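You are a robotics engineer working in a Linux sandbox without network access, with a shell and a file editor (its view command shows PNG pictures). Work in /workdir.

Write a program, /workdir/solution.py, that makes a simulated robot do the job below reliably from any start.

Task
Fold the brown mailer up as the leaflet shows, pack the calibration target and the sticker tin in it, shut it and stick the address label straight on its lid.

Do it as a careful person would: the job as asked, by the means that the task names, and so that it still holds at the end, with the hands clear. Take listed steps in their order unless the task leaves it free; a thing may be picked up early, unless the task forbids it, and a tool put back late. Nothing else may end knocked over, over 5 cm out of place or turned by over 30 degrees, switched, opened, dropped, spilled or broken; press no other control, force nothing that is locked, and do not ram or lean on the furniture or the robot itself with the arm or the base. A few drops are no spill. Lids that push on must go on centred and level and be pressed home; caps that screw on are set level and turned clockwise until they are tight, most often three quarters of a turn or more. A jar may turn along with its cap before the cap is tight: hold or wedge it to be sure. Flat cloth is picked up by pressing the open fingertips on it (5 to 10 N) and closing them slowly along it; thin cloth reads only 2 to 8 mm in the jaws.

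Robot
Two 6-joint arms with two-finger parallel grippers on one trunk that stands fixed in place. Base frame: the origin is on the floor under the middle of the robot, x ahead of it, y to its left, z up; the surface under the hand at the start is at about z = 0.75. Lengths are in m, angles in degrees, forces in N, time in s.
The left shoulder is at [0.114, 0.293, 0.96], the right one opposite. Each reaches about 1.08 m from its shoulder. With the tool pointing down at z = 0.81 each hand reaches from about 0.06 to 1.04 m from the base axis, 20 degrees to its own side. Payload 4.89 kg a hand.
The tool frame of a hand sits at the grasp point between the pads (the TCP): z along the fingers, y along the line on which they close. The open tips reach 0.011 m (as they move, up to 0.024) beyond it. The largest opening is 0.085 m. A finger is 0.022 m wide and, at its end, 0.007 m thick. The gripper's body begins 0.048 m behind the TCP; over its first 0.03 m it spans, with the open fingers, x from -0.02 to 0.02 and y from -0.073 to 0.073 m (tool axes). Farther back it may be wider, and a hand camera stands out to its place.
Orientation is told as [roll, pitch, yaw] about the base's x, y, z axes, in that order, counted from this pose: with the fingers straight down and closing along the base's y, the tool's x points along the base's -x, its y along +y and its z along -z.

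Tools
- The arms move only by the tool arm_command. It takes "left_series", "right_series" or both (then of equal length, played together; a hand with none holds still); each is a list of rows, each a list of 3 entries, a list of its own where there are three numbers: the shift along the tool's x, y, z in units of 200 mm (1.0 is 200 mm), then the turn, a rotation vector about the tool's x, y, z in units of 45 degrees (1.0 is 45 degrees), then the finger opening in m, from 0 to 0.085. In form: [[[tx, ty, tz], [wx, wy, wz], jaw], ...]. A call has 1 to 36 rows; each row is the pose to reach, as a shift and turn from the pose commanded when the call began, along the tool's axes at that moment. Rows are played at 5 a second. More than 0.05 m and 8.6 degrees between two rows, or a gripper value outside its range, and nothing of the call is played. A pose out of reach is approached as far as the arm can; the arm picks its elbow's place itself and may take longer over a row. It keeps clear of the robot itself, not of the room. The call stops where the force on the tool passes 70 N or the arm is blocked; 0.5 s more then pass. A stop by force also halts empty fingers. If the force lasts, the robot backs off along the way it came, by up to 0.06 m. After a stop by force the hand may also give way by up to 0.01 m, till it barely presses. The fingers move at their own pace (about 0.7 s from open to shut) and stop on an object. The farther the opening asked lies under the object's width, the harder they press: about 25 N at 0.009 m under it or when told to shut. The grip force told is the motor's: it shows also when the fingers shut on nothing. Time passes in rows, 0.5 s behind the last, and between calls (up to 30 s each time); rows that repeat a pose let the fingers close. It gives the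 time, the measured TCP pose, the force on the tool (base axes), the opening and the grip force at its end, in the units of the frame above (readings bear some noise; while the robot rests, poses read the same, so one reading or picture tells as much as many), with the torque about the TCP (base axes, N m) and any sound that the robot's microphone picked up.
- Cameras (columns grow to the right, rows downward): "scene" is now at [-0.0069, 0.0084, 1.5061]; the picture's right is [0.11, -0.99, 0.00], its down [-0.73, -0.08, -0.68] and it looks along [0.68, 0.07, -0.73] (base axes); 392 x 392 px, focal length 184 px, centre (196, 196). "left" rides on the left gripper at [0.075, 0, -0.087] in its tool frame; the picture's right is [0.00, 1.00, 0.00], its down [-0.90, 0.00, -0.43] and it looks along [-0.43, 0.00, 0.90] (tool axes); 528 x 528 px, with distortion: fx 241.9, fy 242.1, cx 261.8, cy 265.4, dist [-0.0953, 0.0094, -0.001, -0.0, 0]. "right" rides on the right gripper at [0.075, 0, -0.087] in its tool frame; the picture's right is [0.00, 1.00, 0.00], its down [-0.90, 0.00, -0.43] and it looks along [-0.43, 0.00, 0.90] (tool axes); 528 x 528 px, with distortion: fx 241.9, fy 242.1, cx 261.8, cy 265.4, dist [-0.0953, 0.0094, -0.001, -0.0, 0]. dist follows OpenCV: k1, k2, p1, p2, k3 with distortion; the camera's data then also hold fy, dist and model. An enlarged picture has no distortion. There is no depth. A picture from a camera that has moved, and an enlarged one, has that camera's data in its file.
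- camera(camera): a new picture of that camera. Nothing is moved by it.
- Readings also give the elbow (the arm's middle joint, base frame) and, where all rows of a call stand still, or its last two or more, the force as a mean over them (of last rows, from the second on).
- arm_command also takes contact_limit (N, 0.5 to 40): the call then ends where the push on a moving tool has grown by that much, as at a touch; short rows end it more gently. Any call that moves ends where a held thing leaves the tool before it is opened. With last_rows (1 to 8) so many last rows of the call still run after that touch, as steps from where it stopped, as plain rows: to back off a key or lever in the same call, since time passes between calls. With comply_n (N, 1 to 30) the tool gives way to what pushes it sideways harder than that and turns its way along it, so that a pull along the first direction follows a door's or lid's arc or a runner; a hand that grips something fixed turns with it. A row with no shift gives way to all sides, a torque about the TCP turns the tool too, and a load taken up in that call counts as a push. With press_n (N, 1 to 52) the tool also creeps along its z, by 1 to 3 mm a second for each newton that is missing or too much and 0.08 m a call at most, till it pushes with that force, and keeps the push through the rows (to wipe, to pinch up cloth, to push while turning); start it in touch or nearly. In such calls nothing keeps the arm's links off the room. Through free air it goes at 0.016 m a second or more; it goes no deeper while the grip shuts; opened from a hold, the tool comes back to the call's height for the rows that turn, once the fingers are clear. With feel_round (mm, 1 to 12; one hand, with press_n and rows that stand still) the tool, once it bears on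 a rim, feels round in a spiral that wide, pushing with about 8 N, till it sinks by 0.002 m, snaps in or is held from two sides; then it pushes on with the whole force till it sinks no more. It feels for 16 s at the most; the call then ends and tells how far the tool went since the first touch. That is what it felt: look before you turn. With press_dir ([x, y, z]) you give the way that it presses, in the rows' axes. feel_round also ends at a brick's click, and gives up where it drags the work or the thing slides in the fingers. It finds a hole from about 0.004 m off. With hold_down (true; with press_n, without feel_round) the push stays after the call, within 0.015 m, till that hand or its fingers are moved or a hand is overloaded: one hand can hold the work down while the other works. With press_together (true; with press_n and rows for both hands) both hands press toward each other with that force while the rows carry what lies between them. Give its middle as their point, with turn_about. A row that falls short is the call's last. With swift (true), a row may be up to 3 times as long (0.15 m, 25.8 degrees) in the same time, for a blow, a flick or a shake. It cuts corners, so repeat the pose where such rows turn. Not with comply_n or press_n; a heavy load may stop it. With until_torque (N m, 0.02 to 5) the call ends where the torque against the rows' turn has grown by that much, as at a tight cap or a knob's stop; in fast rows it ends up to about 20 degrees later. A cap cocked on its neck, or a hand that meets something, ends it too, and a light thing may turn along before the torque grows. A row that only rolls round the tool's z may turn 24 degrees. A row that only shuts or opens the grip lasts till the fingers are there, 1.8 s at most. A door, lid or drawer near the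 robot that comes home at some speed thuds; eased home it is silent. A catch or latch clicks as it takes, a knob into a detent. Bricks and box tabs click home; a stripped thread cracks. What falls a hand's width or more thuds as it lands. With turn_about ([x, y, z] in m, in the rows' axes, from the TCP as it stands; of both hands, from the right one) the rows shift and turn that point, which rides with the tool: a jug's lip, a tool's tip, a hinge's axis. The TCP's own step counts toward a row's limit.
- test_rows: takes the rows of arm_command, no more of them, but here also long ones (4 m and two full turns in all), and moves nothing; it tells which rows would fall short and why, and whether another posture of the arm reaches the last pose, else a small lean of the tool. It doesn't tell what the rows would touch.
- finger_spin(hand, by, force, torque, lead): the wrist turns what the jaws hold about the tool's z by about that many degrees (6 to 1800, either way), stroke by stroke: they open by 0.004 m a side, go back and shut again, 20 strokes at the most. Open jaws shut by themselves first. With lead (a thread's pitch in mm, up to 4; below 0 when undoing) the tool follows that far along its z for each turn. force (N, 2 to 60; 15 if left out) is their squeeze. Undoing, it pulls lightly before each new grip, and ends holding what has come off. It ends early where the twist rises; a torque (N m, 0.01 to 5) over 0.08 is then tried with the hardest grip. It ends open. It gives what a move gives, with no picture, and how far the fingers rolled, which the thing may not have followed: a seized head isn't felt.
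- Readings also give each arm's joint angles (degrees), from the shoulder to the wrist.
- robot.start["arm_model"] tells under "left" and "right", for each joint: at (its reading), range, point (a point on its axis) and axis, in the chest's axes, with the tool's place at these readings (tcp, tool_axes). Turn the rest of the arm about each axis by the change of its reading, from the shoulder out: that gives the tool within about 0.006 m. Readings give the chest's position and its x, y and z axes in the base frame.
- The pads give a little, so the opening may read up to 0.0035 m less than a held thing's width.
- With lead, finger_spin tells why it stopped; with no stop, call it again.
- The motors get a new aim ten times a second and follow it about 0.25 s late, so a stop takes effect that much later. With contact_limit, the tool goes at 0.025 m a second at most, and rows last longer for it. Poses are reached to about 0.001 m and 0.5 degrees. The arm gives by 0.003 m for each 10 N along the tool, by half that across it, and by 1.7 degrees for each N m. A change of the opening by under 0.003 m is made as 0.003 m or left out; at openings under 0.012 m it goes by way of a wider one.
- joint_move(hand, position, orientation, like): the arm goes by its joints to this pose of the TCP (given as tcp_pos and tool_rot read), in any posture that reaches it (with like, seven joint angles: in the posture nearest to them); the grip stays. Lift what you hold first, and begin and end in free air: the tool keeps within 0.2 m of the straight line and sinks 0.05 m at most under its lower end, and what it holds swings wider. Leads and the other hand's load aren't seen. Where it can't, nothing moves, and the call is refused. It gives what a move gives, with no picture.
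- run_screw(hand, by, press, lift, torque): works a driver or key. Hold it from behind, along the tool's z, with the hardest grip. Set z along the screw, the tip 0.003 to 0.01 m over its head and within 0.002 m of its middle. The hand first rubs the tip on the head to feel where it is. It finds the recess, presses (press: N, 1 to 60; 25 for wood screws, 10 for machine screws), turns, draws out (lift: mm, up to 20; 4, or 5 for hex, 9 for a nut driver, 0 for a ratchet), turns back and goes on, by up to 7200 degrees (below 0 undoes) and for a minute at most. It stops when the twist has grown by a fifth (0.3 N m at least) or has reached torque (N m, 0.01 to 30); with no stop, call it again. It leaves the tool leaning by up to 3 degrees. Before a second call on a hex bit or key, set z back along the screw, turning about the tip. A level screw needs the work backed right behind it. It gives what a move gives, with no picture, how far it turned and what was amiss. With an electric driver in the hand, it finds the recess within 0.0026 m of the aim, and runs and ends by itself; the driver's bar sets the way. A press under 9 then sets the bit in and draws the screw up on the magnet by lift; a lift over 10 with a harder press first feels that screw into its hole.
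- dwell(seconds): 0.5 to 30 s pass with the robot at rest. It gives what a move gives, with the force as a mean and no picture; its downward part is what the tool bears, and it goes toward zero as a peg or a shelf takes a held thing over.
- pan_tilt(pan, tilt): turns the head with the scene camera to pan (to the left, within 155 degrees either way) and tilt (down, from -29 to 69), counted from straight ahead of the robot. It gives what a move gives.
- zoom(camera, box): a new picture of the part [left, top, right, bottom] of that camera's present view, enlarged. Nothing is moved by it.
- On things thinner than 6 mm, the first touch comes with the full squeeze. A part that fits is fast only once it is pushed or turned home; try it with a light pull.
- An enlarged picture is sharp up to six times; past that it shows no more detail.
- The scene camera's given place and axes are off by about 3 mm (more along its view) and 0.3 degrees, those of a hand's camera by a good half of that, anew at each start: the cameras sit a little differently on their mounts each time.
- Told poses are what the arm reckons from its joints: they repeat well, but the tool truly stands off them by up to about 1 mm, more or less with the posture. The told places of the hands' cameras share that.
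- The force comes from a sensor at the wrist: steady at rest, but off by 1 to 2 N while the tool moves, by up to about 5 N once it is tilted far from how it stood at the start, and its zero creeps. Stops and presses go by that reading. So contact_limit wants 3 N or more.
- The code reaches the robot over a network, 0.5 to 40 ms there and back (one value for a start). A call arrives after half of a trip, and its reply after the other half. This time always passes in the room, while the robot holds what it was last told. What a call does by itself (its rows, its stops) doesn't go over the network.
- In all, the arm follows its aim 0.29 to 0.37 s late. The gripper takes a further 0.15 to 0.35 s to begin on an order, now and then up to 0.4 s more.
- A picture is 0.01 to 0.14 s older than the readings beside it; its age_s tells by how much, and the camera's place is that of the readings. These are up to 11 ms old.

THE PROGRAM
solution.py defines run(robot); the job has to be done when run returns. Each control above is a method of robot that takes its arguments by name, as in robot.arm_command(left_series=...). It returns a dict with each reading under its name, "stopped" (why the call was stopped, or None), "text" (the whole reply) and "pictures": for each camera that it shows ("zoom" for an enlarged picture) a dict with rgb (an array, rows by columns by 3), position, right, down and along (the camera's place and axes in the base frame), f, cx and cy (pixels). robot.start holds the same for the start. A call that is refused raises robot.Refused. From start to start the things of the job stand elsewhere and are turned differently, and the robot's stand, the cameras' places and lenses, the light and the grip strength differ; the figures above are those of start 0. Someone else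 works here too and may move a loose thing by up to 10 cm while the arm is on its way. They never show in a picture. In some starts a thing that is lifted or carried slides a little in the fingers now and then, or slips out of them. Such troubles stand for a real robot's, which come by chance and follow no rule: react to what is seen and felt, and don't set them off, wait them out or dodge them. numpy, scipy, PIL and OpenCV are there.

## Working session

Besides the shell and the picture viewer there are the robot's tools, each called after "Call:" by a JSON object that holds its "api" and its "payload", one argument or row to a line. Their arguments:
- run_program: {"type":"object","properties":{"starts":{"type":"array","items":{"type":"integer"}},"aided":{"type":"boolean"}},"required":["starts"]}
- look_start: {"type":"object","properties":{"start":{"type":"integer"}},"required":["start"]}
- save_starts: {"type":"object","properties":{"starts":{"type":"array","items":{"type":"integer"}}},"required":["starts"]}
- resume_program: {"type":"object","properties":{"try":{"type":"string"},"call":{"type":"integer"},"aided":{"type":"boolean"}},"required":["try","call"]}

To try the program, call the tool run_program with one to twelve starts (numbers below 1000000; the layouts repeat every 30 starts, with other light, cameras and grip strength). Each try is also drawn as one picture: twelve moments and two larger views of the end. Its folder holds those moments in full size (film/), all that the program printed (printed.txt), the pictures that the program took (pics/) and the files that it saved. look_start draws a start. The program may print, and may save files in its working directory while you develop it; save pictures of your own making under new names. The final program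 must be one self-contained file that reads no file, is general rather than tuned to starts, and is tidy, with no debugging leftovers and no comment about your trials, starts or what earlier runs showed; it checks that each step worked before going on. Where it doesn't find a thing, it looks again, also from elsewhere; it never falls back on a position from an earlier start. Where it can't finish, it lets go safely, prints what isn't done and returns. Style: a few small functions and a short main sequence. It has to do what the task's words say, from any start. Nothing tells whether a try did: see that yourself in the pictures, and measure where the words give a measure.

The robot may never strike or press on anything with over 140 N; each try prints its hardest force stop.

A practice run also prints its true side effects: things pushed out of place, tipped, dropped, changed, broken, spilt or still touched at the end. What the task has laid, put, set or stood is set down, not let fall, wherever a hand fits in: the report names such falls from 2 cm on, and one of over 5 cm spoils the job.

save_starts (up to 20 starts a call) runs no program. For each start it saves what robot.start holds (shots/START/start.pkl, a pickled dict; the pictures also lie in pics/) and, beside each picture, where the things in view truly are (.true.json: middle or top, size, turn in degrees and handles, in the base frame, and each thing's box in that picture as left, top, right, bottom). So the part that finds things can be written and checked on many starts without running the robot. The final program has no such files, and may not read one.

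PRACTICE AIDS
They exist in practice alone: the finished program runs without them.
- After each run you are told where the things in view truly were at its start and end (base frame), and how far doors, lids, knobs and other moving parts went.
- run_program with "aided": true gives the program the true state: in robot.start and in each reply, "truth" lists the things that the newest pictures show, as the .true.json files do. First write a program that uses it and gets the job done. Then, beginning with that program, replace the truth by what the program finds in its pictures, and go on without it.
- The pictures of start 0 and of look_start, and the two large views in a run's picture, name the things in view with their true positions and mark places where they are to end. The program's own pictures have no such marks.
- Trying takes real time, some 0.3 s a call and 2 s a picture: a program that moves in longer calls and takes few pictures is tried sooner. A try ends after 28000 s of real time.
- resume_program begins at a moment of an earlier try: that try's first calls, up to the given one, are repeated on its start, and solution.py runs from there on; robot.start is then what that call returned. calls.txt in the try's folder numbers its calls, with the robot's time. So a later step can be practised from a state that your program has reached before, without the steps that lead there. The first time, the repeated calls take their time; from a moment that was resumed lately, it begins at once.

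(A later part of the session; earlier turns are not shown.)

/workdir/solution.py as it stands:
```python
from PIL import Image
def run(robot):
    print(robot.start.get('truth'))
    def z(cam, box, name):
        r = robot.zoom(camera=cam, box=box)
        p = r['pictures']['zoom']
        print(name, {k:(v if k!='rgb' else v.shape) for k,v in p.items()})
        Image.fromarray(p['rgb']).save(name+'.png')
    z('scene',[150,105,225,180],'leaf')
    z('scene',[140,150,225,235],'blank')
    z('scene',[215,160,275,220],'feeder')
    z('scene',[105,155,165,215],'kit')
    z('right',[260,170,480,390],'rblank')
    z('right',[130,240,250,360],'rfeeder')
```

View /tmp/leaf.png

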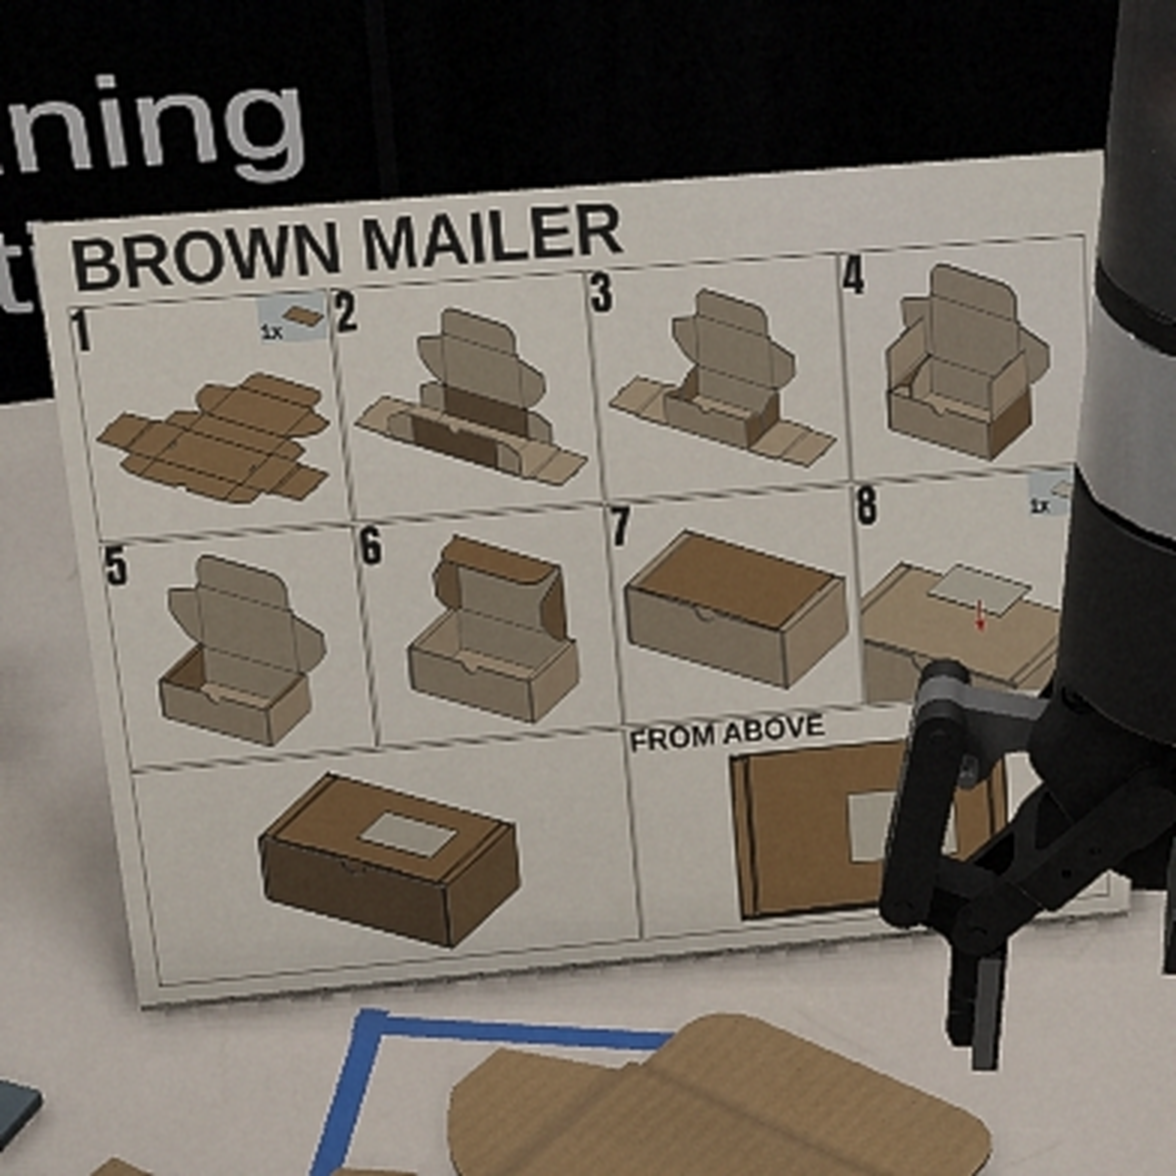

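View /workdir/runs/003_start0/film.png

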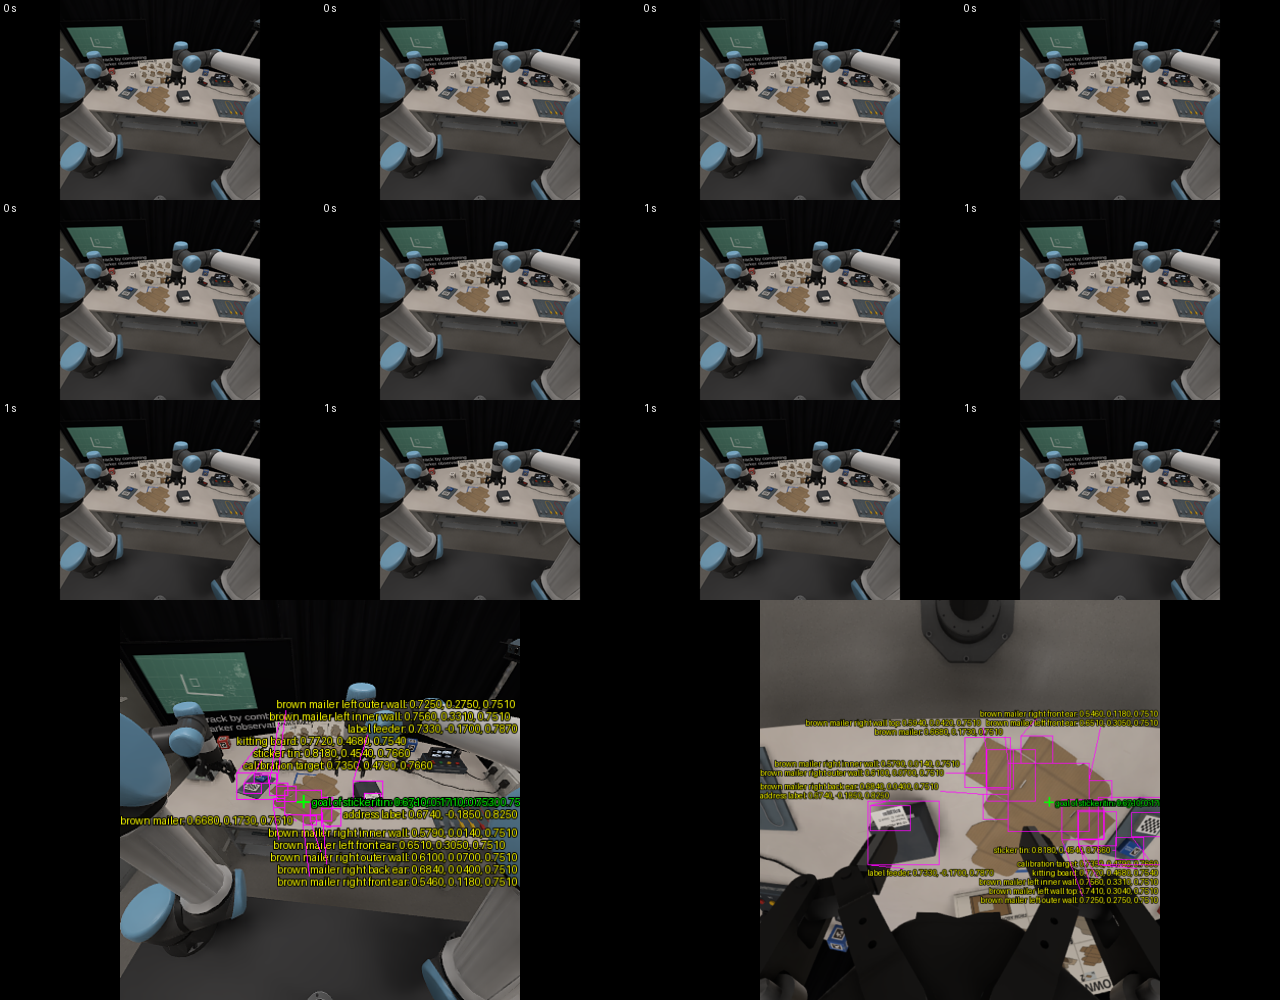

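```bash
cd /workdir; python3 -c "
from PIL import Image
d='runs/003_start0/'
W=Image.new('RGB',(1500,1000))
for i,n in enumerate(['blank','feeder','kit','rblank','rfeeder']):
    W.paste(Image.open(d+n+'.png').resize((500,500),Image.LANCZOS),(500*(i%3),500*(i//3)))
W.save('/tmp/a.png')
W=Image.new('RGB',(392*4,300*5))
for i in range(20):
    W.paste(Image.open(f'shots/{i}/pics/000_scene.png').crop((50,60,342,283)).resize((392,300),Image.LANCZOS),(392*(i%4),300*(i//4)))
W.save('/tmp/b.png')
"
```

```text
(no output)
```

View /tmp/a.png

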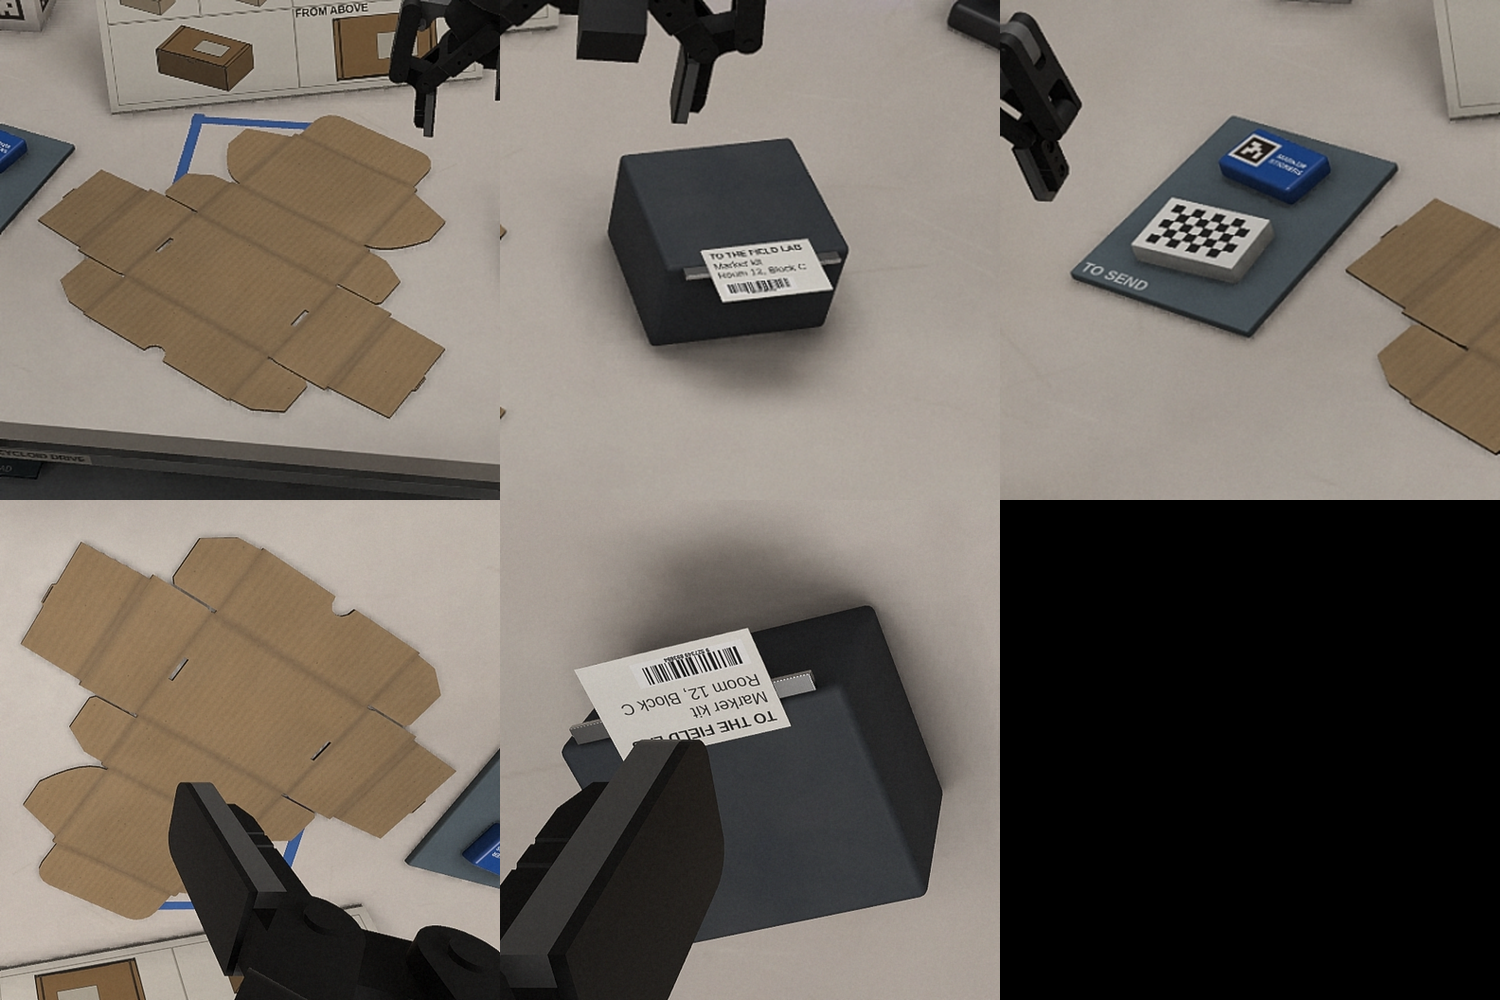

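View /tmp/b.png

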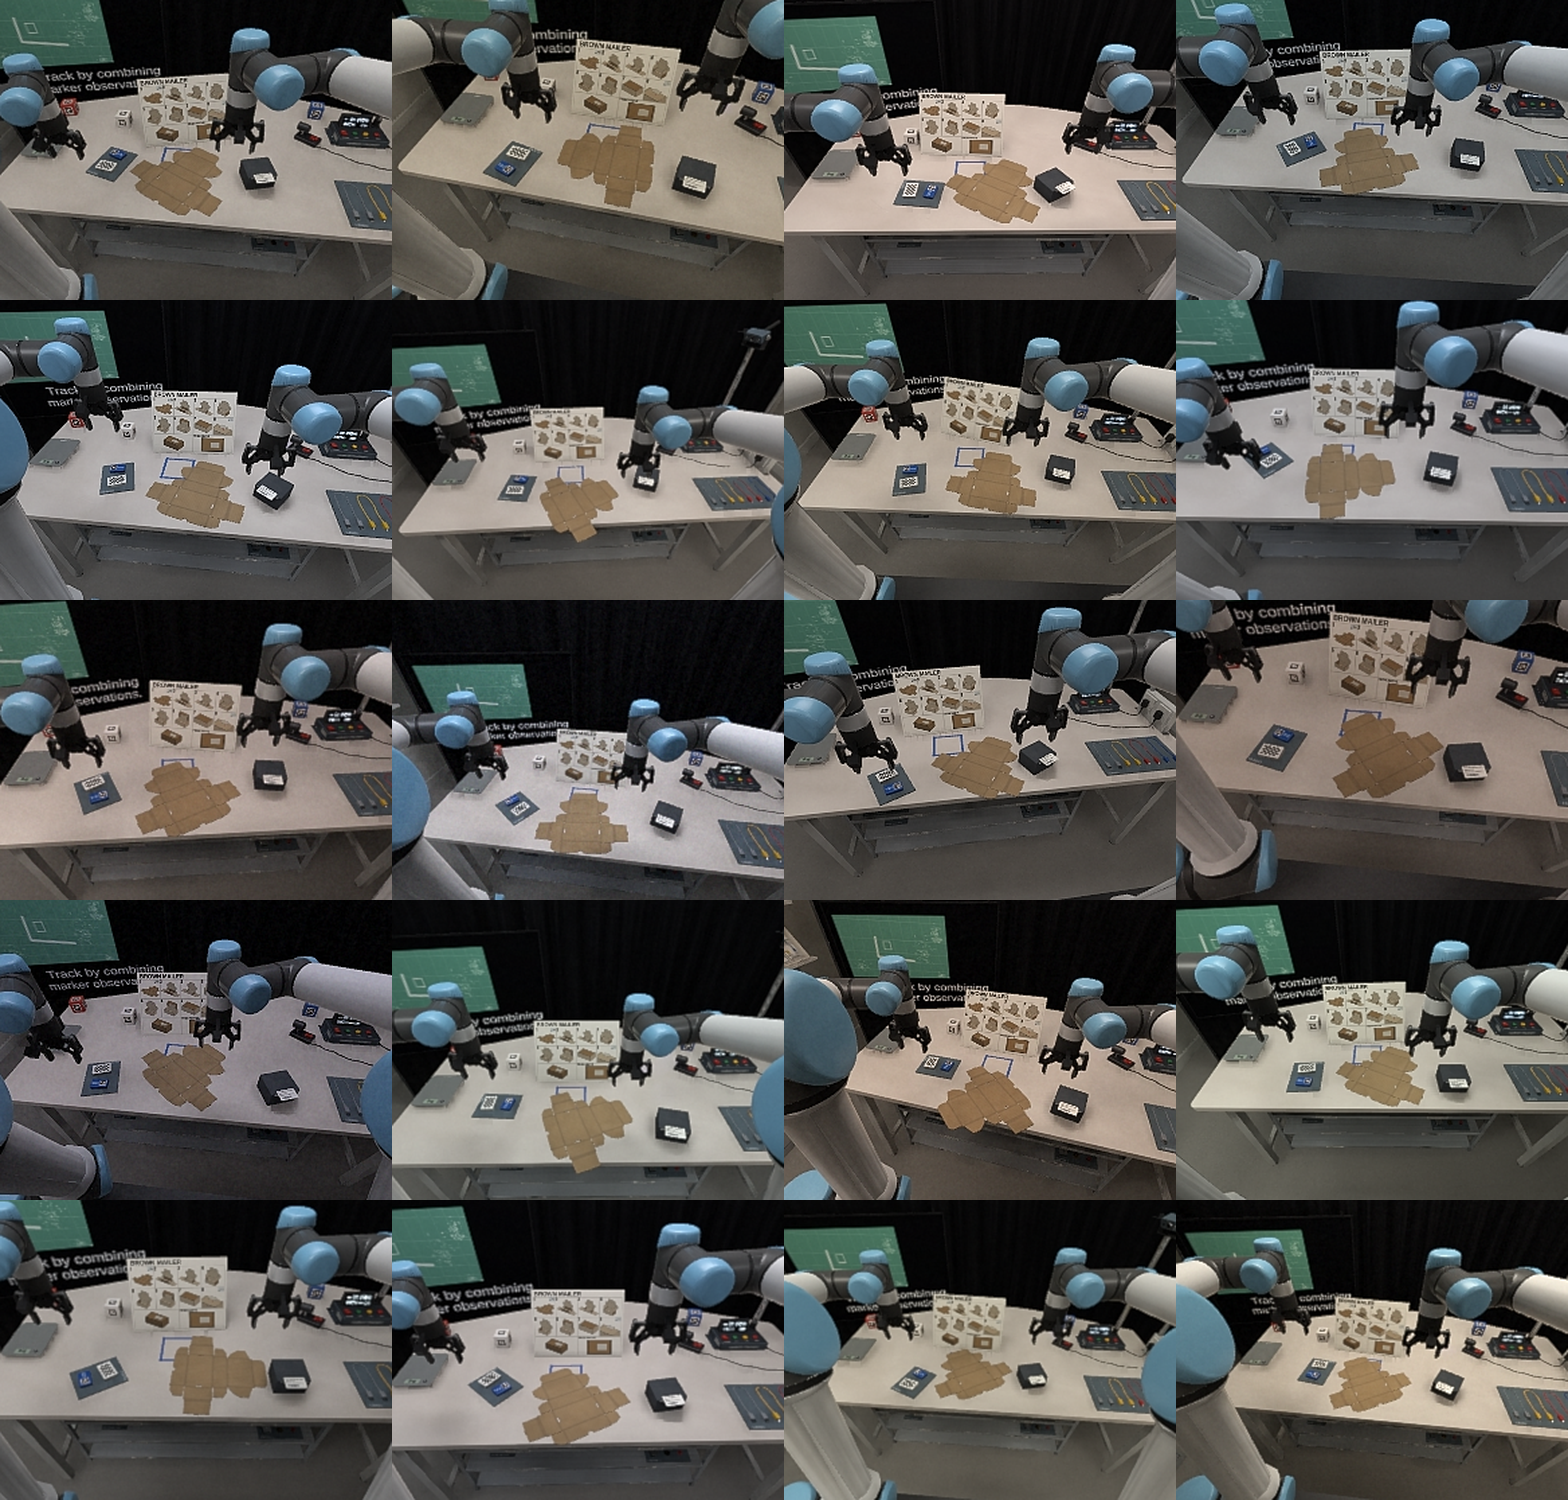

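```bash
cd /workdir; python3 - <<'E'
import json,glob,numpy as np,collections
acc=collections.defaultdict(list)
for s in range(20):
    d={}
    for f in glob.glob(f'/workdir/shots/{s}/pics/*.true.json'):
        for t in json.load(open(f))['things']: d[t['name']]=t
    m=d['brown mailer']; c=np.array(m['centre']); 
    y=np.radians(m['yaw'])
    if 'brown mailer left outer wall' in d and 'brown mailer right outer wall' in d:
        v=np.array(d['brown mailer right outer wall']['centre'])-d['brown mailer left outer wall']['centre']; y=np.arctan2(v[1],v[0])
    R=np.array([[np.cos(y),-np.sin(y),0],[np.sin(y),np.cos(y),0],[0,0,1]])
    for n,t in d.items():
        if n.startswith('brown mailer '):
            for k in ['centre','top','pivot']:
                if k in t: acc[n,k].append(R.T@(t[k]-c))
            if 'handles' in t: acc[n,'h'].append(R.T@(t['handles'][0]-c))
            if 'axis' in t: acc[n,'ax'].append(R.T@t['axis']/1000)
            if 'shut_open' in t: acc[n,'so'].append(np.array(t['shut_open'])/1000)
for k in sorted(acc): print(k,len(acc[k]),np.round(np.mean(acc[k],0)*1000,1))
E
```

```text
('brown mailer back wall', 'ax') 9 [1. 0. 0.]
('brown mailer back wall', 'centre') 9 [-0.  80.7  0. ]
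('brown mailer back wall', 'pivot') 9 [ 0.1 51.7  0. ]
('brown mailer back wall', 'so') 9 [90.  0.]
('brown mailer front wall', 'ax') 14 [-1. -0.  0.]
('brown mailer front wall', 'centre') 14 [  0.2 -80.1   0. ]
('brown mailer front wall', 'pivot') 14 [  0.1 -51.5   0. ]
('brown mailer front wall', 'so') 14 [90.  0.]
('brown mailer inside', 'top') 20 [-0.  4.  2.]
('brown mailer left back ear', 'ax') 8 [-0.  1.  0.]
('brown mailer left back ear', 'centre') 8 [-107.3   79.2    0. ]
('brown mailer left back ear', 'h') 8 [-124.5   75.4    0. ]
('brown mailer left back ear', 'pivot') 8 [-84.9  81.5   0. ]
('brown mailer left back ear', 'so') 8 [90.  0.]
('brown mailer left front ear', 'ax') 9 [-0.  1.  0.]
('brown mailer left front ear', 'centre') 9 [-107.3  -79.2    0. ]
('brown mailer left front ear', 'h') 9 [-124.4  -75.1    0. ]
('brown mailer left front ear', 'pivot') 9 [-85.  -81.1   0. ]
('brown mailer left front ear', 'so') 9 [90.  0.]
('brown mailer left inner wall', 'ax') 11 [-0.  1.  0.]
('brown mailer left inner wall', 'centre') 11 [-181.2   -0.3    0. ]
('brown mailer left inner wall', 'h') 11 [-202.    -0.4    0. ]
('brown mailer left inner wall', 'pivot') 11 [-152.9   -0.3    0. ]
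('brown mailer left inner wall', 'so') 11 [90.  0.]
('brown mailer left lid wing', 'ax') 7 [-0.  1.  0.]
('brown mailer left lid wing', 'centre') 7 [-97.9 159.7   0. ]
('brown mailer left lid wing', 'h') 7 [-117.9  170.3    0. ]
('brown mailer left lid wing', 'pivot') 7 [-76.8 158.    0. ]
('brown mailer left lid wing', 'so') 7 [90.  0.]
('brown mailer left outer wall', 'ax') 8 [-0.  1.  0.]
('brown mailer left outer wall', 'centre') 8 [-1.175e+02  1.000e-01  0.000e+00]
('brown mailer left outer wall', 'pivot') 8 [-88.2   0.2   0. ]
('brown mailer left outer wall', 'so') 8 [90.  0.]
('brown mailer left wall top', 'ax') 10 [-0.  1.  0.]
('brown mailer left wall top', 'centre') 10 [-149.8   -0.2    0. ]
('brown mailer left wall top', 'pivot') 10 [-146.2   -0.     0. ]
('brown mailer left wall top', 'so') 10 [90.  0.]
('brown mailer lid', 'ax') 7 [1. 0. 0.]
('brown mailer lid', 'centre') 7 [  0.4 159.5   0. ]
('brown mailer lid', 'pivot') 7 [  0.  109.5   0. ]
('brown mailer lid', 'so') 7 [90.  0.]
('brown mailer right back ear', 'ax') 15 [ 0. -1.  0.]
('brown mailer right back ear', 'centre') 15 [107.3  79.2   0. ]
('brown mailer right back ear', 'h') 15 [124.5  75.5   0. ]
('brown mailer right back ear', 'pivot') 15 [84.9 81.4  0. ]
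('brown mailer right back ear', 'so') 15 [90.  0.]
('brown mailer right front ear', 'ax') 15 [ 0. -1.  0.]
('brown mailer right front ear', 'centre') 15 [107.6 -78.8   0. ]
('brown mailer right front ear', 'h') 15 [124.6 -74.9   0. ]
('brown mailer right front ear', 'pivot') 15 [ 85.2 -80.9   0. ]
('brown mailer right front ear', 'so') 15 [90.  0.]
('brown mailer right inner wall', 'ax') 15 [ 0. -1.  0.]
('brown mailer right inner wall', 'centre') 15 [181.4   0.5   0. ]
('brown mailer right inner wall', 'h') 15 [202.2   0.4   0. ]
('brown mailer right inner wall', 'pivot') 15 [153.2   0.5   0. ]
('brown mailer right inner wall', 'so') 15 [90.  0.]
('brown mailer right lid wing', 'ax') 12 [ 0. -1.  0.]
('brown mailer right lid wing', 'centre') 12 [ 98. 160.   0.]
('brown mailer right lid wing', 'h') 12 [117.7 170.2   0. ]
('brown mailer right lid wing', 'pivot') 12 [ 76.7 157.8   0. ]
('brown mailer right lid wing', 'so') 12 [90.  0.]
('brown mailer right outer wall', 'ax') 17 [ 0. -1.  0.]
('brown mailer right outer wall', 'centre') 17 [ 1.176e+02 -1.000e-01  0.000e+00]
('brown mailer right outer wall', 'pivot') 17 [88.4  0.1  0. ]
('brown mailer right outer wall', 'so') 17 [90.  0.]
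('brown mailer right wall top', 'ax') 18 [ 0. -1.  0.]
('brown mailer right wall top', 'centre') 18 [149.9   0.3   0. ]
('brown mailer right wall top', 'pivot') 18 [146.3   0.2   0. ]
('brown mailer right wall top', 'so') 18 [90.  0.]
('brown mailer tuck flap', 'ax') 6 [1. 0. 0.]
('brown mailer tuck flap', 'centre') 6 [  0.4 234.9   0. ]
('brown mailer tuck flap', 'h') 6 [  0.3 252.3   0. ]
('brown mailer tuck flap', 'pivot') 6 [  0.5 209.3   0. ]
('brown mailer tuck flap', 'so') 6 [90.  0.]
```

Call:
{"api": "save_starts", "payload": {
  "starts": [30,31,32,33,34,35,36,37,38,39,40,41,42,43,44,45,46,47,48,49]
}}

```text
shots/30: start.pkl, pics/000_scene.true.json, pics/000_right.true.json, pics/000_left.true.json
shots/31: start.pkl, pics/000_scene.true.json, pics/000_right.true.json, pics/000_left.true.json
shots/32: start.pkl, pics/000_scene.true.json, pics/000_right.true.json, pics/000_left.true.json
shots/33: start.pkl, pics/000_scene.true.json, pics/000_right.true.json, pics/000_left.true.json
shots/34: start.pkl, pics/000_scene.true.json, pics/000_right.true.json, pics/000_left.true.json
shots/35: start.pkl, pics/000_scene.true.json, pics/000_right.true.json, pics/000_left.true.json
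shots/36: start.pkl, pics/000_scene.true.json, pics/000_right.true.json, pics/000_left.true.json
shots/37: start.pkl, pics/000_scene.true.json, pics/000_right.true.json, pics/000_left.true.json
shots/38: start.pkl, pics/000_scene.true.json, pics/000_right.true.json, pics/000_left.true.json
shots/39: start.pkl, pics/000_scene.true.json, pics/000_right.true.json, pics/000_left.true.json
shots/40: start.pkl, pics/000_scene.true.json, pics/000_right.true.json, pics/000_left.true.json
shots/41: start.pkl, pics/000_scene.true.json, pics/000_right.true.json, pics/000_left.true.json
shots/42: start.pkl, pics/000_scene.true.json, pics/000_right.true.json, pics/000_left.true.json
shots/43: start.pkl, pics/000_scene.true.json, pics/000_right.true.json, pics/000_left.true.json
shots/44: start.pkl, pics/000_scene.true.json, pics/000_right.true.json, pics/000_left.true.json
shots/45: start.pkl, pics/000_scene.true.json, pics/000_right.true.json, pics/000_left.true.json
shots/46: start.pkl, pics/000_scene.true.json, pics/000_right.true.json, pics/000_left.true.json
shots/47: start.pkl, pics/000_scene.true.json, pics/000_right.true.json, pics/000_left.true.json
shots/48: start.pkl, pics/000_scene.true.json, pics/000_right.true.json, pics/000_left.true.json
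shots/49: start.pkl, pics/000_scene.true.json, pics/000_right.true.json, pics/000_left.true.json
```

```bash
mkdir -p /workdir/dev && cd /workdir/dev && cat > xlib.py <<'E'
import numpy as np, cv2, time, pickle
from scipy.spatial.transform import Rotation as Rot
from PIL import Image
np.set_printoptions(precision=4, suppress=True, linewidth=200)
R0 = np.diag([-1., 1., -1.])
def rv(v): return Rot.from_rotvec(np.radians(np.array(v, float))).as_matrix()
def unit(v):
    v = np.array(v, float); return v/np.linalg.norm(v)
def rot_of(rpy): return Rot.from_euler('xyz', rpy, degrees=True).as_matrix() @ R0
def rpy_of(R): return Rot.from_matrix(R @ R0).as_euler('xyz', degrees=True)
def axes(z, x):
    z = unit(z); x = unit(np.array(x, float) - z*np.dot(x, z)); return np.column_stack([x, np.cross(z, x), z])
class Bot:
    def __init__(s, robot):
        s.r = robot; s.last = robot.start; s.cmd = {}; s.jaw = {}; s.n = 0; s.truth = {}
        s.note(robot.start)
        for h in ('left', 'right'):
            s.sync(h); s.jaw[h] = float(np.clip(s.last[h+'_width'], 0, 0.085))
    def note(s, r):
        s.last = {**s.last, **r}
        for t in (r.get('truth') or {}) if isinstance(r.get('truth'), list) else (r.get('truth') or {}).get('things', []):
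            s.truth[t['name']] = t
        return r
    def pose(s, h): return np.array(s.last[h+'_tcp_pos']), rot_of(s.last[h+'_tool_rot'])
    def force(s, h): return np.array(s.last[h+'_wrist_force'])
    def sync(s, h): s.cmd[h] = s.pose(h)
    def call(s, paths, **kw):
        args = {}
        for h, path in paths.items():
            p0, Rc = s.cmd[h]
            args[h+'_series'] = [[(Rc.T@(p-p0)/.2).tolist(), (Rot.from_matrix(Rc.T@R).as_rotvec()/(np.pi/4)).tolist(), float(j)] for p, R, j in path]
        t = time.time()
        r = s.note(s.r.arm_command(**args, **kw)); s.n += 1
        for h, path in paths.items():
            s.cmd[h] = path[-1][:2]; s.jaw[h] = path[-1][2]
            if r['stopped'] or 'press_n' in kw or 'contact_limit' in kw: s.sync(h)
        if r['stopped']: print('  stopped:', r['stopped'])
        return r
    def dense(s, h, way, step, turn):
        p0, Ra = s.cmd[h]; j0 = s.jaw[h]; out = []
        for w in way:
            p, R, j = (list(w)+[None])[:3]
            p = p0 if p is None else np.array(p, float); R = Ra if R is None else R; j = j0 if j is None else j
            d = Rot.from_matrix(Ra.T@R).as_rotvec()
            n = max(1, int(np.ceil(max(np.linalg.norm(p-p0)/step, np.degrees(np.linalg.norm(d))/turn)-1e-6)))
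            out += [(p0+(p-p0)*k/n, Ra@Rot.from_rotvec(d*k/n).as_matrix(), j) for k in range(1, n+1)]
            p0, Ra, j0 = p, R, j
        return out
    def go(s, step=.04, turn=8., left=None, right=None, **kw):
        paths = {h: s.dense(h, w, step, turn) for h, w in (('left', left), ('right', right)) if w}
        n = max(map(len, paths.values()))
        paths = {h: p+[p[-1]]*(n-len(p)) for h, p in paths.items()}
        for i in range(0, n, 36):
            r = s.call({h: p[i:i+36] for h, p in paths.items()}, **kw)
            if r['stopped']: break
        return r
    def mv(s, h, way, **kw): return s.go(**{h: way}, **kw)
    def pic(s, cam, name=None, box=None):
        r = s.note(s.r.zoom(camera=cam, box=box) if box else s.r.camera(camera=cam))
        p = r['pictures']['zoom' if box else cam]
        if name: Image.fromarray(p['rgb']).save(name+'.png')
        return p
    def show(s, h, tag=''):
        p, R = s.pose(h)
        print(tag, h, 'p', p, 'rpy', np.round(rpy_of(R), 1), 'F', s.force(h), 'w', s.last[h+'_width'], 'g', s.last[h+'_grip_force'], 't', s.last['time_s'])
def project(pic, P):
    d = np.asarray(P, float)-pic['position']; z = d@pic['along']; x = d@pic['right']/z; y = d@pic['down']/z
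    if 'dist' in pic:
        k1, k2, p1, p2, k3 = pic['dist']; r2 = x*x+y*y; k = 1+r2*(k1+r2*(k2+r2*k3))
        x, y = x*k+2*p1*x*y+p2*(r2+2*x*x), y*k+p1*(r2+2*y*y)+2*p2*x*y
    return np.stack([pic['cx']+pic['f']*x, pic['cy']+pic.get('fy', pic['f'])*y], -1)
E
cat > mk.sh <<'E'
#!/bin/bash
cd /workdir/dev; cat "$@" > ../solution.py
E
chmod +x mk.sh
cat > e1.py <<'E'
def run(robot):
    b = Bot(robot)
    m = b.truth['brown mailer']; c = np.array(m['centre']); Rm = rv([0,0,m['yaw']])
    t=time.time()
    r = b.mv('right', [([0.60,-0.25,1.05], R0, 0.085)])
    print(r['text'], r.keys(), r['pictures'].keys(), time.time()-t)
    b.pic('scene','leaf1',[150,110,190,150]); b.pic('scene','leaf2',[185,110,225,150]); b.pic('scene','leaf3',[150,135,190,175]); b.pic('scene','leaf4',[185,135,225,175])
    Rd = rv([0,25.5,0])@R0
    def cam_at(p): return np.array(p) - Rd@np.array([.075,0,-.087])
    for i,(u,v,hh) in enumerate([(0,.13,.33),(0.1,-.0,.16),(0.08,.2,.16)]):
        q = c+Rm@[u,v,0]+[0.03,0,hh]
        b.mv('right', [(cam_at(q), Rd)]); b.show('right')
        b.pic('right',f'top{i}')
    # look at the leaflet
    Rl = rv([0,-35,0])@R0
    b.mv('right', [([.72,.17,1.0], Rl)]); b.pic('right','leafh')
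    b.mv('right', [([.62,.0,.95], R0, 0.0)])
    R = axes([0,0,-1],[-1,0,0])
    for name,p in (('table',[.62,-.06]),('card',c[:2])):
        b.mv('right', [([p[0],p[1],.95], R),([p[0],p[1],.79], R)]); b.show('right',name)
        r=b.mv('right', [([p[0],p[1],.765], R)], step=.002, contact_limit=5); b.show('right',name); print(r['text'])
        b.mv('right', [([p[0],p[1],.9], R)])
E
./mk.sh xlib.py e1.py
```

```text
(no output)
```

Call:
{"api": "run_program", "payload": {
  "starts": [0],
  "aided": true
}}

```text
start 0: the program ran to its end; ended at 28 s after 20 calls; force stops 0; side effects: none; picture: runs/005_start0/film.png
truly, at the start (base frame, m): brown mailer middle [0.668, 0.173, 0.751], turned -119.0 degrees; calibration target middle [0.735, 0.479, 0.766], turned -102.0 degrees; brown mailer inside top [0.671, 0.171, 0.753], turned -119.0 degrees; sticker tin middle [0.818, 0.454, 0.766], turned -114.0 degrees; address label middle [0.674, -0.185, 0.825], turned -76.0 degrees; brown mailer right inner wall middle [0.579, 0.014, 0.751], turned to -0.0 degrees (shut 90.0, open 0.0); brown mailer left front ear middle [0.651, 0.305, 0.751], turned to -0.0 degrees (shut 90.0, open 0.0); brown mailer right wall top middle [0.594, 0.042, 0.751], turned to -0.0 degrees (shut 90.0, open 0.0); kitting board middle [0.772, 0.468, 0.754], turned -107.0 degrees; brown mailer right outer wall middle [0.61, 0.07, 0.751], turned to -0.0 degrees (shut 90.0, open 0.0); brown mailer right back ear middle [0.684, 0.04, 0.751], turned to 0.0 degrees (shut 90.0, open 0.0); label feeder middle [0.733, -0.17, 0.787], turned -76.0 degrees; brown mailer right front ear middle [0.546, 0.118, 0.751], turned to -0.0 degrees (shut 90.0, open 0.0); brown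 mailer left inner wall middle [0.756, 0.331, 0.751], turned to -0.0 degrees (shut 90.0, open 0.0); brown mailer left wall top middle [0.741, 0.304, 0.751], turned to -0.0 degrees (shut 90.0, open 0.0); brown mailer left outer wall middle [0.725, 0.275, 0.751], turned to -0.0 degrees (shut 90.0, open 0.0)
truly, at the end (base frame, m): brown mailer middle [0.668, 0.173, 0.751], turned -119.0 degrees; calibration target middle [0.735, 0.479, 0.766], turned -102.0 degrees; brown mailer inside top [0.671, 0.171, 0.753], turned -119.0 degrees; sticker tin middle [0.818, 0.454, 0.766], turned -114.0 degrees; brown mailer front wall middle [0.598, 0.212, 0.752], turned to 0.0 degrees (shut 90.0, open 0.0); brown mailer back wall middle [0.738, 0.134, 0.751], turned to 0.0 degrees (shut 90.0, open 0.0); brown mailer left outer wall middle [0.725, 0.276, 0.752], turned to 0.0 degrees (shut 90.0, open 0.0); brown mailer right outer wall middle [0.61, 0.07, 0.752], turned to 0.0 degrees (shut 90.0, open 0.0); brown mailer left front ear middle [0.651, 0.305, 0.752], turned to 0.0 degrees (shut 90.0, open 0.0); brown mailer right front ear middle [0.546, 0.118, 0.752], turned to 0.0 degrees (shut 90.0, open 0.0); brown mailer left back ear middle [0.789, 0.228, 0.752], turned to 0.0 degrees (shut 90.0, open 0.0); brown mailer right back ear middle [0.684, 0.041, 0.752], turned to 0.0 degrees (shut 90.0, open 0.0); brown mailer left wall top middle [0.741, 0.304, 0.752], turned to -0.0 degrees (shut 90.0, open 0.0); brown mailer right wall top middle [0.595, 0.042, 0.752], turned to -0.0 degrees (shut 90.0, open 0.0); brown mailer lid middle [0.807, 0.095, 0.752], turned to -0.0 degrees (shut 90.0, open 0.0); brown mailer left inner wall middle [0.756, 0.331, 0.752], turned to -0.0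 degrees (shut 90.0, open 0.0)
truly, parts that move: brown mailer right inner wall turns from 90 (shut) to 0 (open) degrees: -0 at the start, -0 to -0 on the way, -0 at the end; brown mailer left front ear turns from 90 (shut) to 0 (open) degrees: -0 at the start, -0 to -0 on the way, 0 at the end; brown mailer right wall top turns from 90 (shut) to 0 (open) degrees: -0 at the start, -0 to -0 on the way, -0 at the end; brown mailer right outer wall turns from 90 (shut) to 0 (open) degrees: -0 at the start, -0 to -0 on the way, 0 at the end; brown mailer right back ear turns from 90 (shut) to 0 (open) degrees: 0 at the start, 0 to 0 on the way, 0 at the end; brown mailer right front ear turns from 90 (shut) to 0 (open) degrees: -0 at the start, -0 to -0 on the way, 0 at the end; brown mailer left inner wall turns from 90 (shut) to 0 (open) degrees: -0 at the start, -0 to -0 on the way, -0 at the end; brown mailer left wall top turns from 90 (shut) to 0 (open) degrees: -0 at the start, -0 to -0 on the way, -0 at the end
pped in row 7 (right hand): the force on the tool changed by as much as was asked; the commanded pose now lies on the row's line, as far along as the tool got
table right p [ 0.5681 -0.1838  0.775 ] rpy [ 0.  -8.8  0.1] F [-0.2  0.2  1. ] w 0.0 g 20.7 t 19.4
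time_s: 19.4
left_tcp_pos: [0.5517, 0.4828, 0.9874]
left_tool_rot: [0.0, 0.0, 0.0]
left_wrist_force: [0.6, 0.3, -0.2]
left_ft_torque: [-0.05, 0.07, 0.01]
left_width: 0.0851
left_grip_force: 0.0
left_joint angles: [-23.0, 2.3, 0.0, 111.0, 113.3, 90.0, -23.0]
left_elbow: [0.079, 0.4201, 1.3849]
right_tcp_pos: [0.5681, -0.1838, 0.775]
right_tool_rot: [0.0, -8.8, 0.1]
right_wrist_force: [-0.2, 0.2, 1.0]
right_ft_torque: [-0.02, 0.03, 0.01]
right_width: 0.0
right_grip_force: 20.7
right_joint angles: [11.9, 28.7, 0.0, 119.5, 156.9, 91.7, 11.7]
right_elbow: [0.259, -0.3712, 1.3331]
right joints allow a turn about the tool's z of: [160.0, -180.0]
chest position: [0.0001, -0.0001, 0.96]
chest axes: [[1.0, 0.0, 0.0], [0.0, 1.0, 0.0], [0.0, 0.0, 1.0]]
head pan, tilt: [6.1, 47.1]
stopped in row 7 (right hand): the force on the tool changed by as much as was asked; the commanded pose now lies on the row's line, as far along as the tool got
card right p [0.6682 0.1724 0.7902] rpy [0.1 0.  0. ] F [-0.1  0.1  0.6] w 0.0 g 20.1 t 24.1
  stopped: stopped in row 11 (right hand): the force on the tool changed by as much as was asked; the commanded pose now lies on the row's line, as far along as the tool got
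card right p [0.6683 0.1722 0.7761] rpy [ 0.1 -0.1  0. ] F [0.1 0.3 0.4] w 0.0 g 15.9 t 26.7
time_s: 26.7
left_tcp_pos: [0.5516, 0.4825, 0.9875]
left_tool_rot: [0.0, 0.0, 0.0]
left_wrist_force: [0.4, -0.1, 0.0]
left_ft_torque: [0.03, 0.04, -0.01]
left_width: 0.0851
left_grip_force: 0.1
left_joint angles: [-22.9, 2.3, 0.0, 111.0, 113.3, 90.0, -23.0]
left_elbow: [0.079, 0.4201, 1.3849]
right_tcp_pos: [0.6683, 0.1722, 0.7761]
right_tool_rot: [0.1, -0.1, 0.0]
right_wrist_force: [0.1, 0.3, 0.4]
right_ft_torque: [-0.01, 0.0, 0.02]
right_width: 0.0
right_grip_force: 15.9
right_joint angles: [35.1, 61.5, 0.0, 50.2, 111.8, 89.9, 35.2]
right_elbow: [0.3608, -0.1991, 1.1628]
right joints allow a turn about the tool's z of: [140.0, -210.0]
chest position: [0.0001, -0.0001, 0.96]
chest axes: [[1.0, 0.0, 0.0], [0.0, 1.0, 0.0], [0.0, 0.0, 1.0]]
head pan, tilt: [6.1, 47.1]
stopped in row 11 (right hand): the force on the tool changed by as much as was asked; the commanded pose now lies on the row's line, as far along as the tool got
```

```bash
cd /workdir; d=$(ls -d runs/* | tail -1); echo $d; ls $d $d/pics; cut -c1-300 $d/printed.txt
```

```text
runs/005_start0
runs/005_start0:
calls.txt
film
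film.png
leaf1.png
leaf2.png
leaf3.png
leaf4.png
leafh.png
pics
printed.txt
solution.py
top0.png
top1.png
top2.png

runs/005_start0/pics:
000_left.json
000_left.png
000_right.json
000_right.png
000_scene.json
000_scene.png
002_zoom.json
002_zoom.png
003_zoom.json
003_zoom.png
004_zoom.json
004_zoom.png
005_zoom.json
005_zoom.png
007_right.json
007_right.png
010_right.json
010_right.png
012_right.json
012_right.png
015_right.json
015_right.png
time_s: 1.9
left_tcp_pos: [0.5519, 0.4828, 0.9874]
left_tool_rot: [0.0, 0.0, 0.0]
left_wrist_force: [-0.4, -0.2, 0.0]
left_ft_torque: [0.04, -0.06, 0.0]
left_width: 0.0851
left_grip_force: 0.0
left_joint angles: [-23.0, 2.3, 0.0, 111.0, 113.3, 90.0, -23.0]
left_elbow: [0.079, 0.4201, 1.3849]
right_tcp_pos: [0.5996, -0.2502, 1.0505]
right_tool_rot: [0.2, -0.1, -0.1]
right_wrist_force: [-0.4, 0.9, -0.2]
right_ft_torque: [-0.15, -0.05, 0.0]
right_width: 0.0851
right_grip_force: 0.0
right_joint angles: [3.7, 9.0, 0.0, 93.8, 103.0, 89.8, 3.8]
right_elbow: [0.1259, -0.409, 1.3799]
right joints allow a turn about the tool's z of: [170.0, -170.0]
chest position: [0.0001, -0.0001, 0.96]
chest axes: [[1.0, -0.0001, 0.0], [0.0001, 1.0, 0.0], [0.0, 0.0, 1.0]]
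head pan, tilt: [6.1, 47.1] dict_keys(['stopped', 'text', 'time_s', 'left_tcp_pos', 'left_tool_rot', 'left_wrist_force', 'left_ft_torque', 'left_width', 'left_grip_force', 'left_joint angles', 'left_elbow', 'right_tcp_pos', 'right_tool_rot', 'right_wrist_force', 'right_ft_torque', 'right_width', 'ri
 right p [ 0.7579 -0.0144  0.9965] rpy [ 0.1 16.5  0. ] F [-0.2 -0.5  0.1] w 0.0851 g 0.1 t 4.8
 right p [ 0.6238 -0.0389  0.8042] rpy [ 0.1 16.5  0. ] F [0.1 0.4 0.1] w 0.0851 g 0.1 t 7.1
 right p [ 0.8053 -0.118   0.8344] rpy [ 0.  16.6 -0.2] F [-2.8  2.3  3.6] w 0.0858 g 0.1 t 9.2
table right p [ 0.5663 -0.1838  0.7844] rpy [ 0.1 -9.   0.1] F [0.1 0.6 0. ] w 0.0 g 20.2 t 17.4
  stopped: stopped in row 7 (right hand): the force on the tool changed by as much as was asked; the commanded pose now lies on the row's line, as far along as the tool got
table right p [ 0.5681 -0.1838  0.775 ] rpy [ 0.  -8.8  0.1] F [-0.2  0.2  1. ] w 0.0 g 20.7 t 19.4
time_s: 19.4
left_tcp_pos: [0.5517, 0.4828, 0.9874]
left_tool_rot: [0.0, 0.0, 0.0]
left_wrist_force: [0.6, 0.3, -0.2]
left_ft_torque: [-0.05, 0.07, 0.01]
left_width: 0.0851
left_grip_force: 0.0
left_joint angles: [-23.0, 2.3, 0.0, 111.0, 113.3, 90.0, -23.0]
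left_elbow: [0.079, 0.4201, 1.3849]
right_tcp_pos: [0.5681, -0.1838, 0.775]
right_tool_rot: [0.0, -8.8, 0.1]
right_wrist_force: [-0.2, 0.2, 1.0]
right_ft_torque: [-0.02, 0.03, 0.01]
right_width: 0.0
right_grip_force: 20.7
right_joint angles: [11.9, 28.7, 0.0, 119.5, 156.9, 91.7, 11.7]
right_elbow: [0.259, -0.3712, 1.3331]
right joints allow a turn about the tool's z of: [160.0, -180.0]
chest position: [0.0001, -0.0001, 0.96]
chest axes: [[1.0, 0.0, 0.0], [0.0, 1.0, 0.0], [0.0, 0.0, 1.0]]
head pan, tilt: [6.1, 47.1]
stopped in row 7 (right hand): the force on the tool changed by as much as was asked; the commanded pose now lies on the row's line, as far along as the tool got
card right p [0.6682 0.1724 0.7902] rpy [0.1 0.  0. ] F [-0.1  0.1  0.6] w 0.0 g 20.1 t 24.1
  stopped: stopped in row 11 (right hand): the force on the tool changed by as much as was asked; the commanded pose now lies on the row's line, as far along as the tool got
card right p [0.6683 0.1722 0.7761] rpy [ 0.1 -0.1  0. ] F [0.1 0.3 0.4] w 0.0 g 15.9 t 26.7
time_s: 26.7
left_tcp_pos: [0.5516, 0.4825, 0.9875]
left_tool_rot: [0.0, 0.0, 0.0]
left_wrist_force: [0.4, -0.1, 0.0]
left_ft_torque: [0.03, 0.04, -0.01]
left_width: 0.0851
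left_grip_force: 0.1
left_joint angles: [-22.9, 2.3, 0.0, 111.0, 113.3, 90.0, -23.0]
left_elbow: [0.079, 0.4201, 1.3849]
right_tcp_pos: [0.6683, 0.1722, 0.7761]
right_tool_rot: [0.1, -0.1, 0.0]
right_wrist_force: [0.1, 0.3, 0.4]
right_ft_torque: [-0.01, 0.0, 0.02]
right_width: 0.0
right_grip_force: 15.9
right_joint angles: [35.1, 61.5, 0.0, 50.2, 111.8, 89.9, 35.2]
right_elbow: [0.3608, -0.1991, 1.1628]
right joints allow a turn about the tool's z of: [140.0, -210.0]
chest position: [0.0001, -0.0001, 0.96]
chest axes: [[1.0, 0.0, 0.0], [0.0, 1.0, 0.0], [0.0, 0.0, 1.0]]
head pan, tilt: [6.1, 47.1]
stopped in row 11 (right hand): the force on the tool changed by as much as was asked; the commanded pose now lies on the row's line, as far along as the tool got
```

```bash
cd /workdir; cat runs/005_start0/calls.txt | head -30; python3 -c "
from PIL import Image
d='runs/005_start0/'
W=Image.new('RGB',(1600,1200))
for i,n in enumerate(['leaf1','leaf2','leaf3','leaf4']):
    W.paste(Image.open(d+n+'.png').resize((500,500),Image.LANCZOS),(500*(i%2),500*(i//2)))
for i,n in enumerate(['top0','leafh']):
    W.paste(Image.open(d+n+'.png').resize((600,600),Image.LANCZOS),(1000,600*i))
W.save('/tmp/a.png')
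"
```

```text
1 1.9 s arm_command
2 1.9 s zoom
3 2.0 s zoom
4 2.2 s zoom
5 2.3 s zoom
6 4.8 s arm_command
7 4.9 s camera
8 7.1 s arm_command
9 7.1 s camera
10 9.2 s arm_command
11 9.2 s camera
12 12.5 s arm_command
13 12.5 s camera
14 15.5 s arm_command
15 17.4 s arm_command
16 19.4 s arm_command
17 21.2 s arm_command
18 24.1 s arm_command
19 26.7 s arm_command
20 28.1 s arm_command
```

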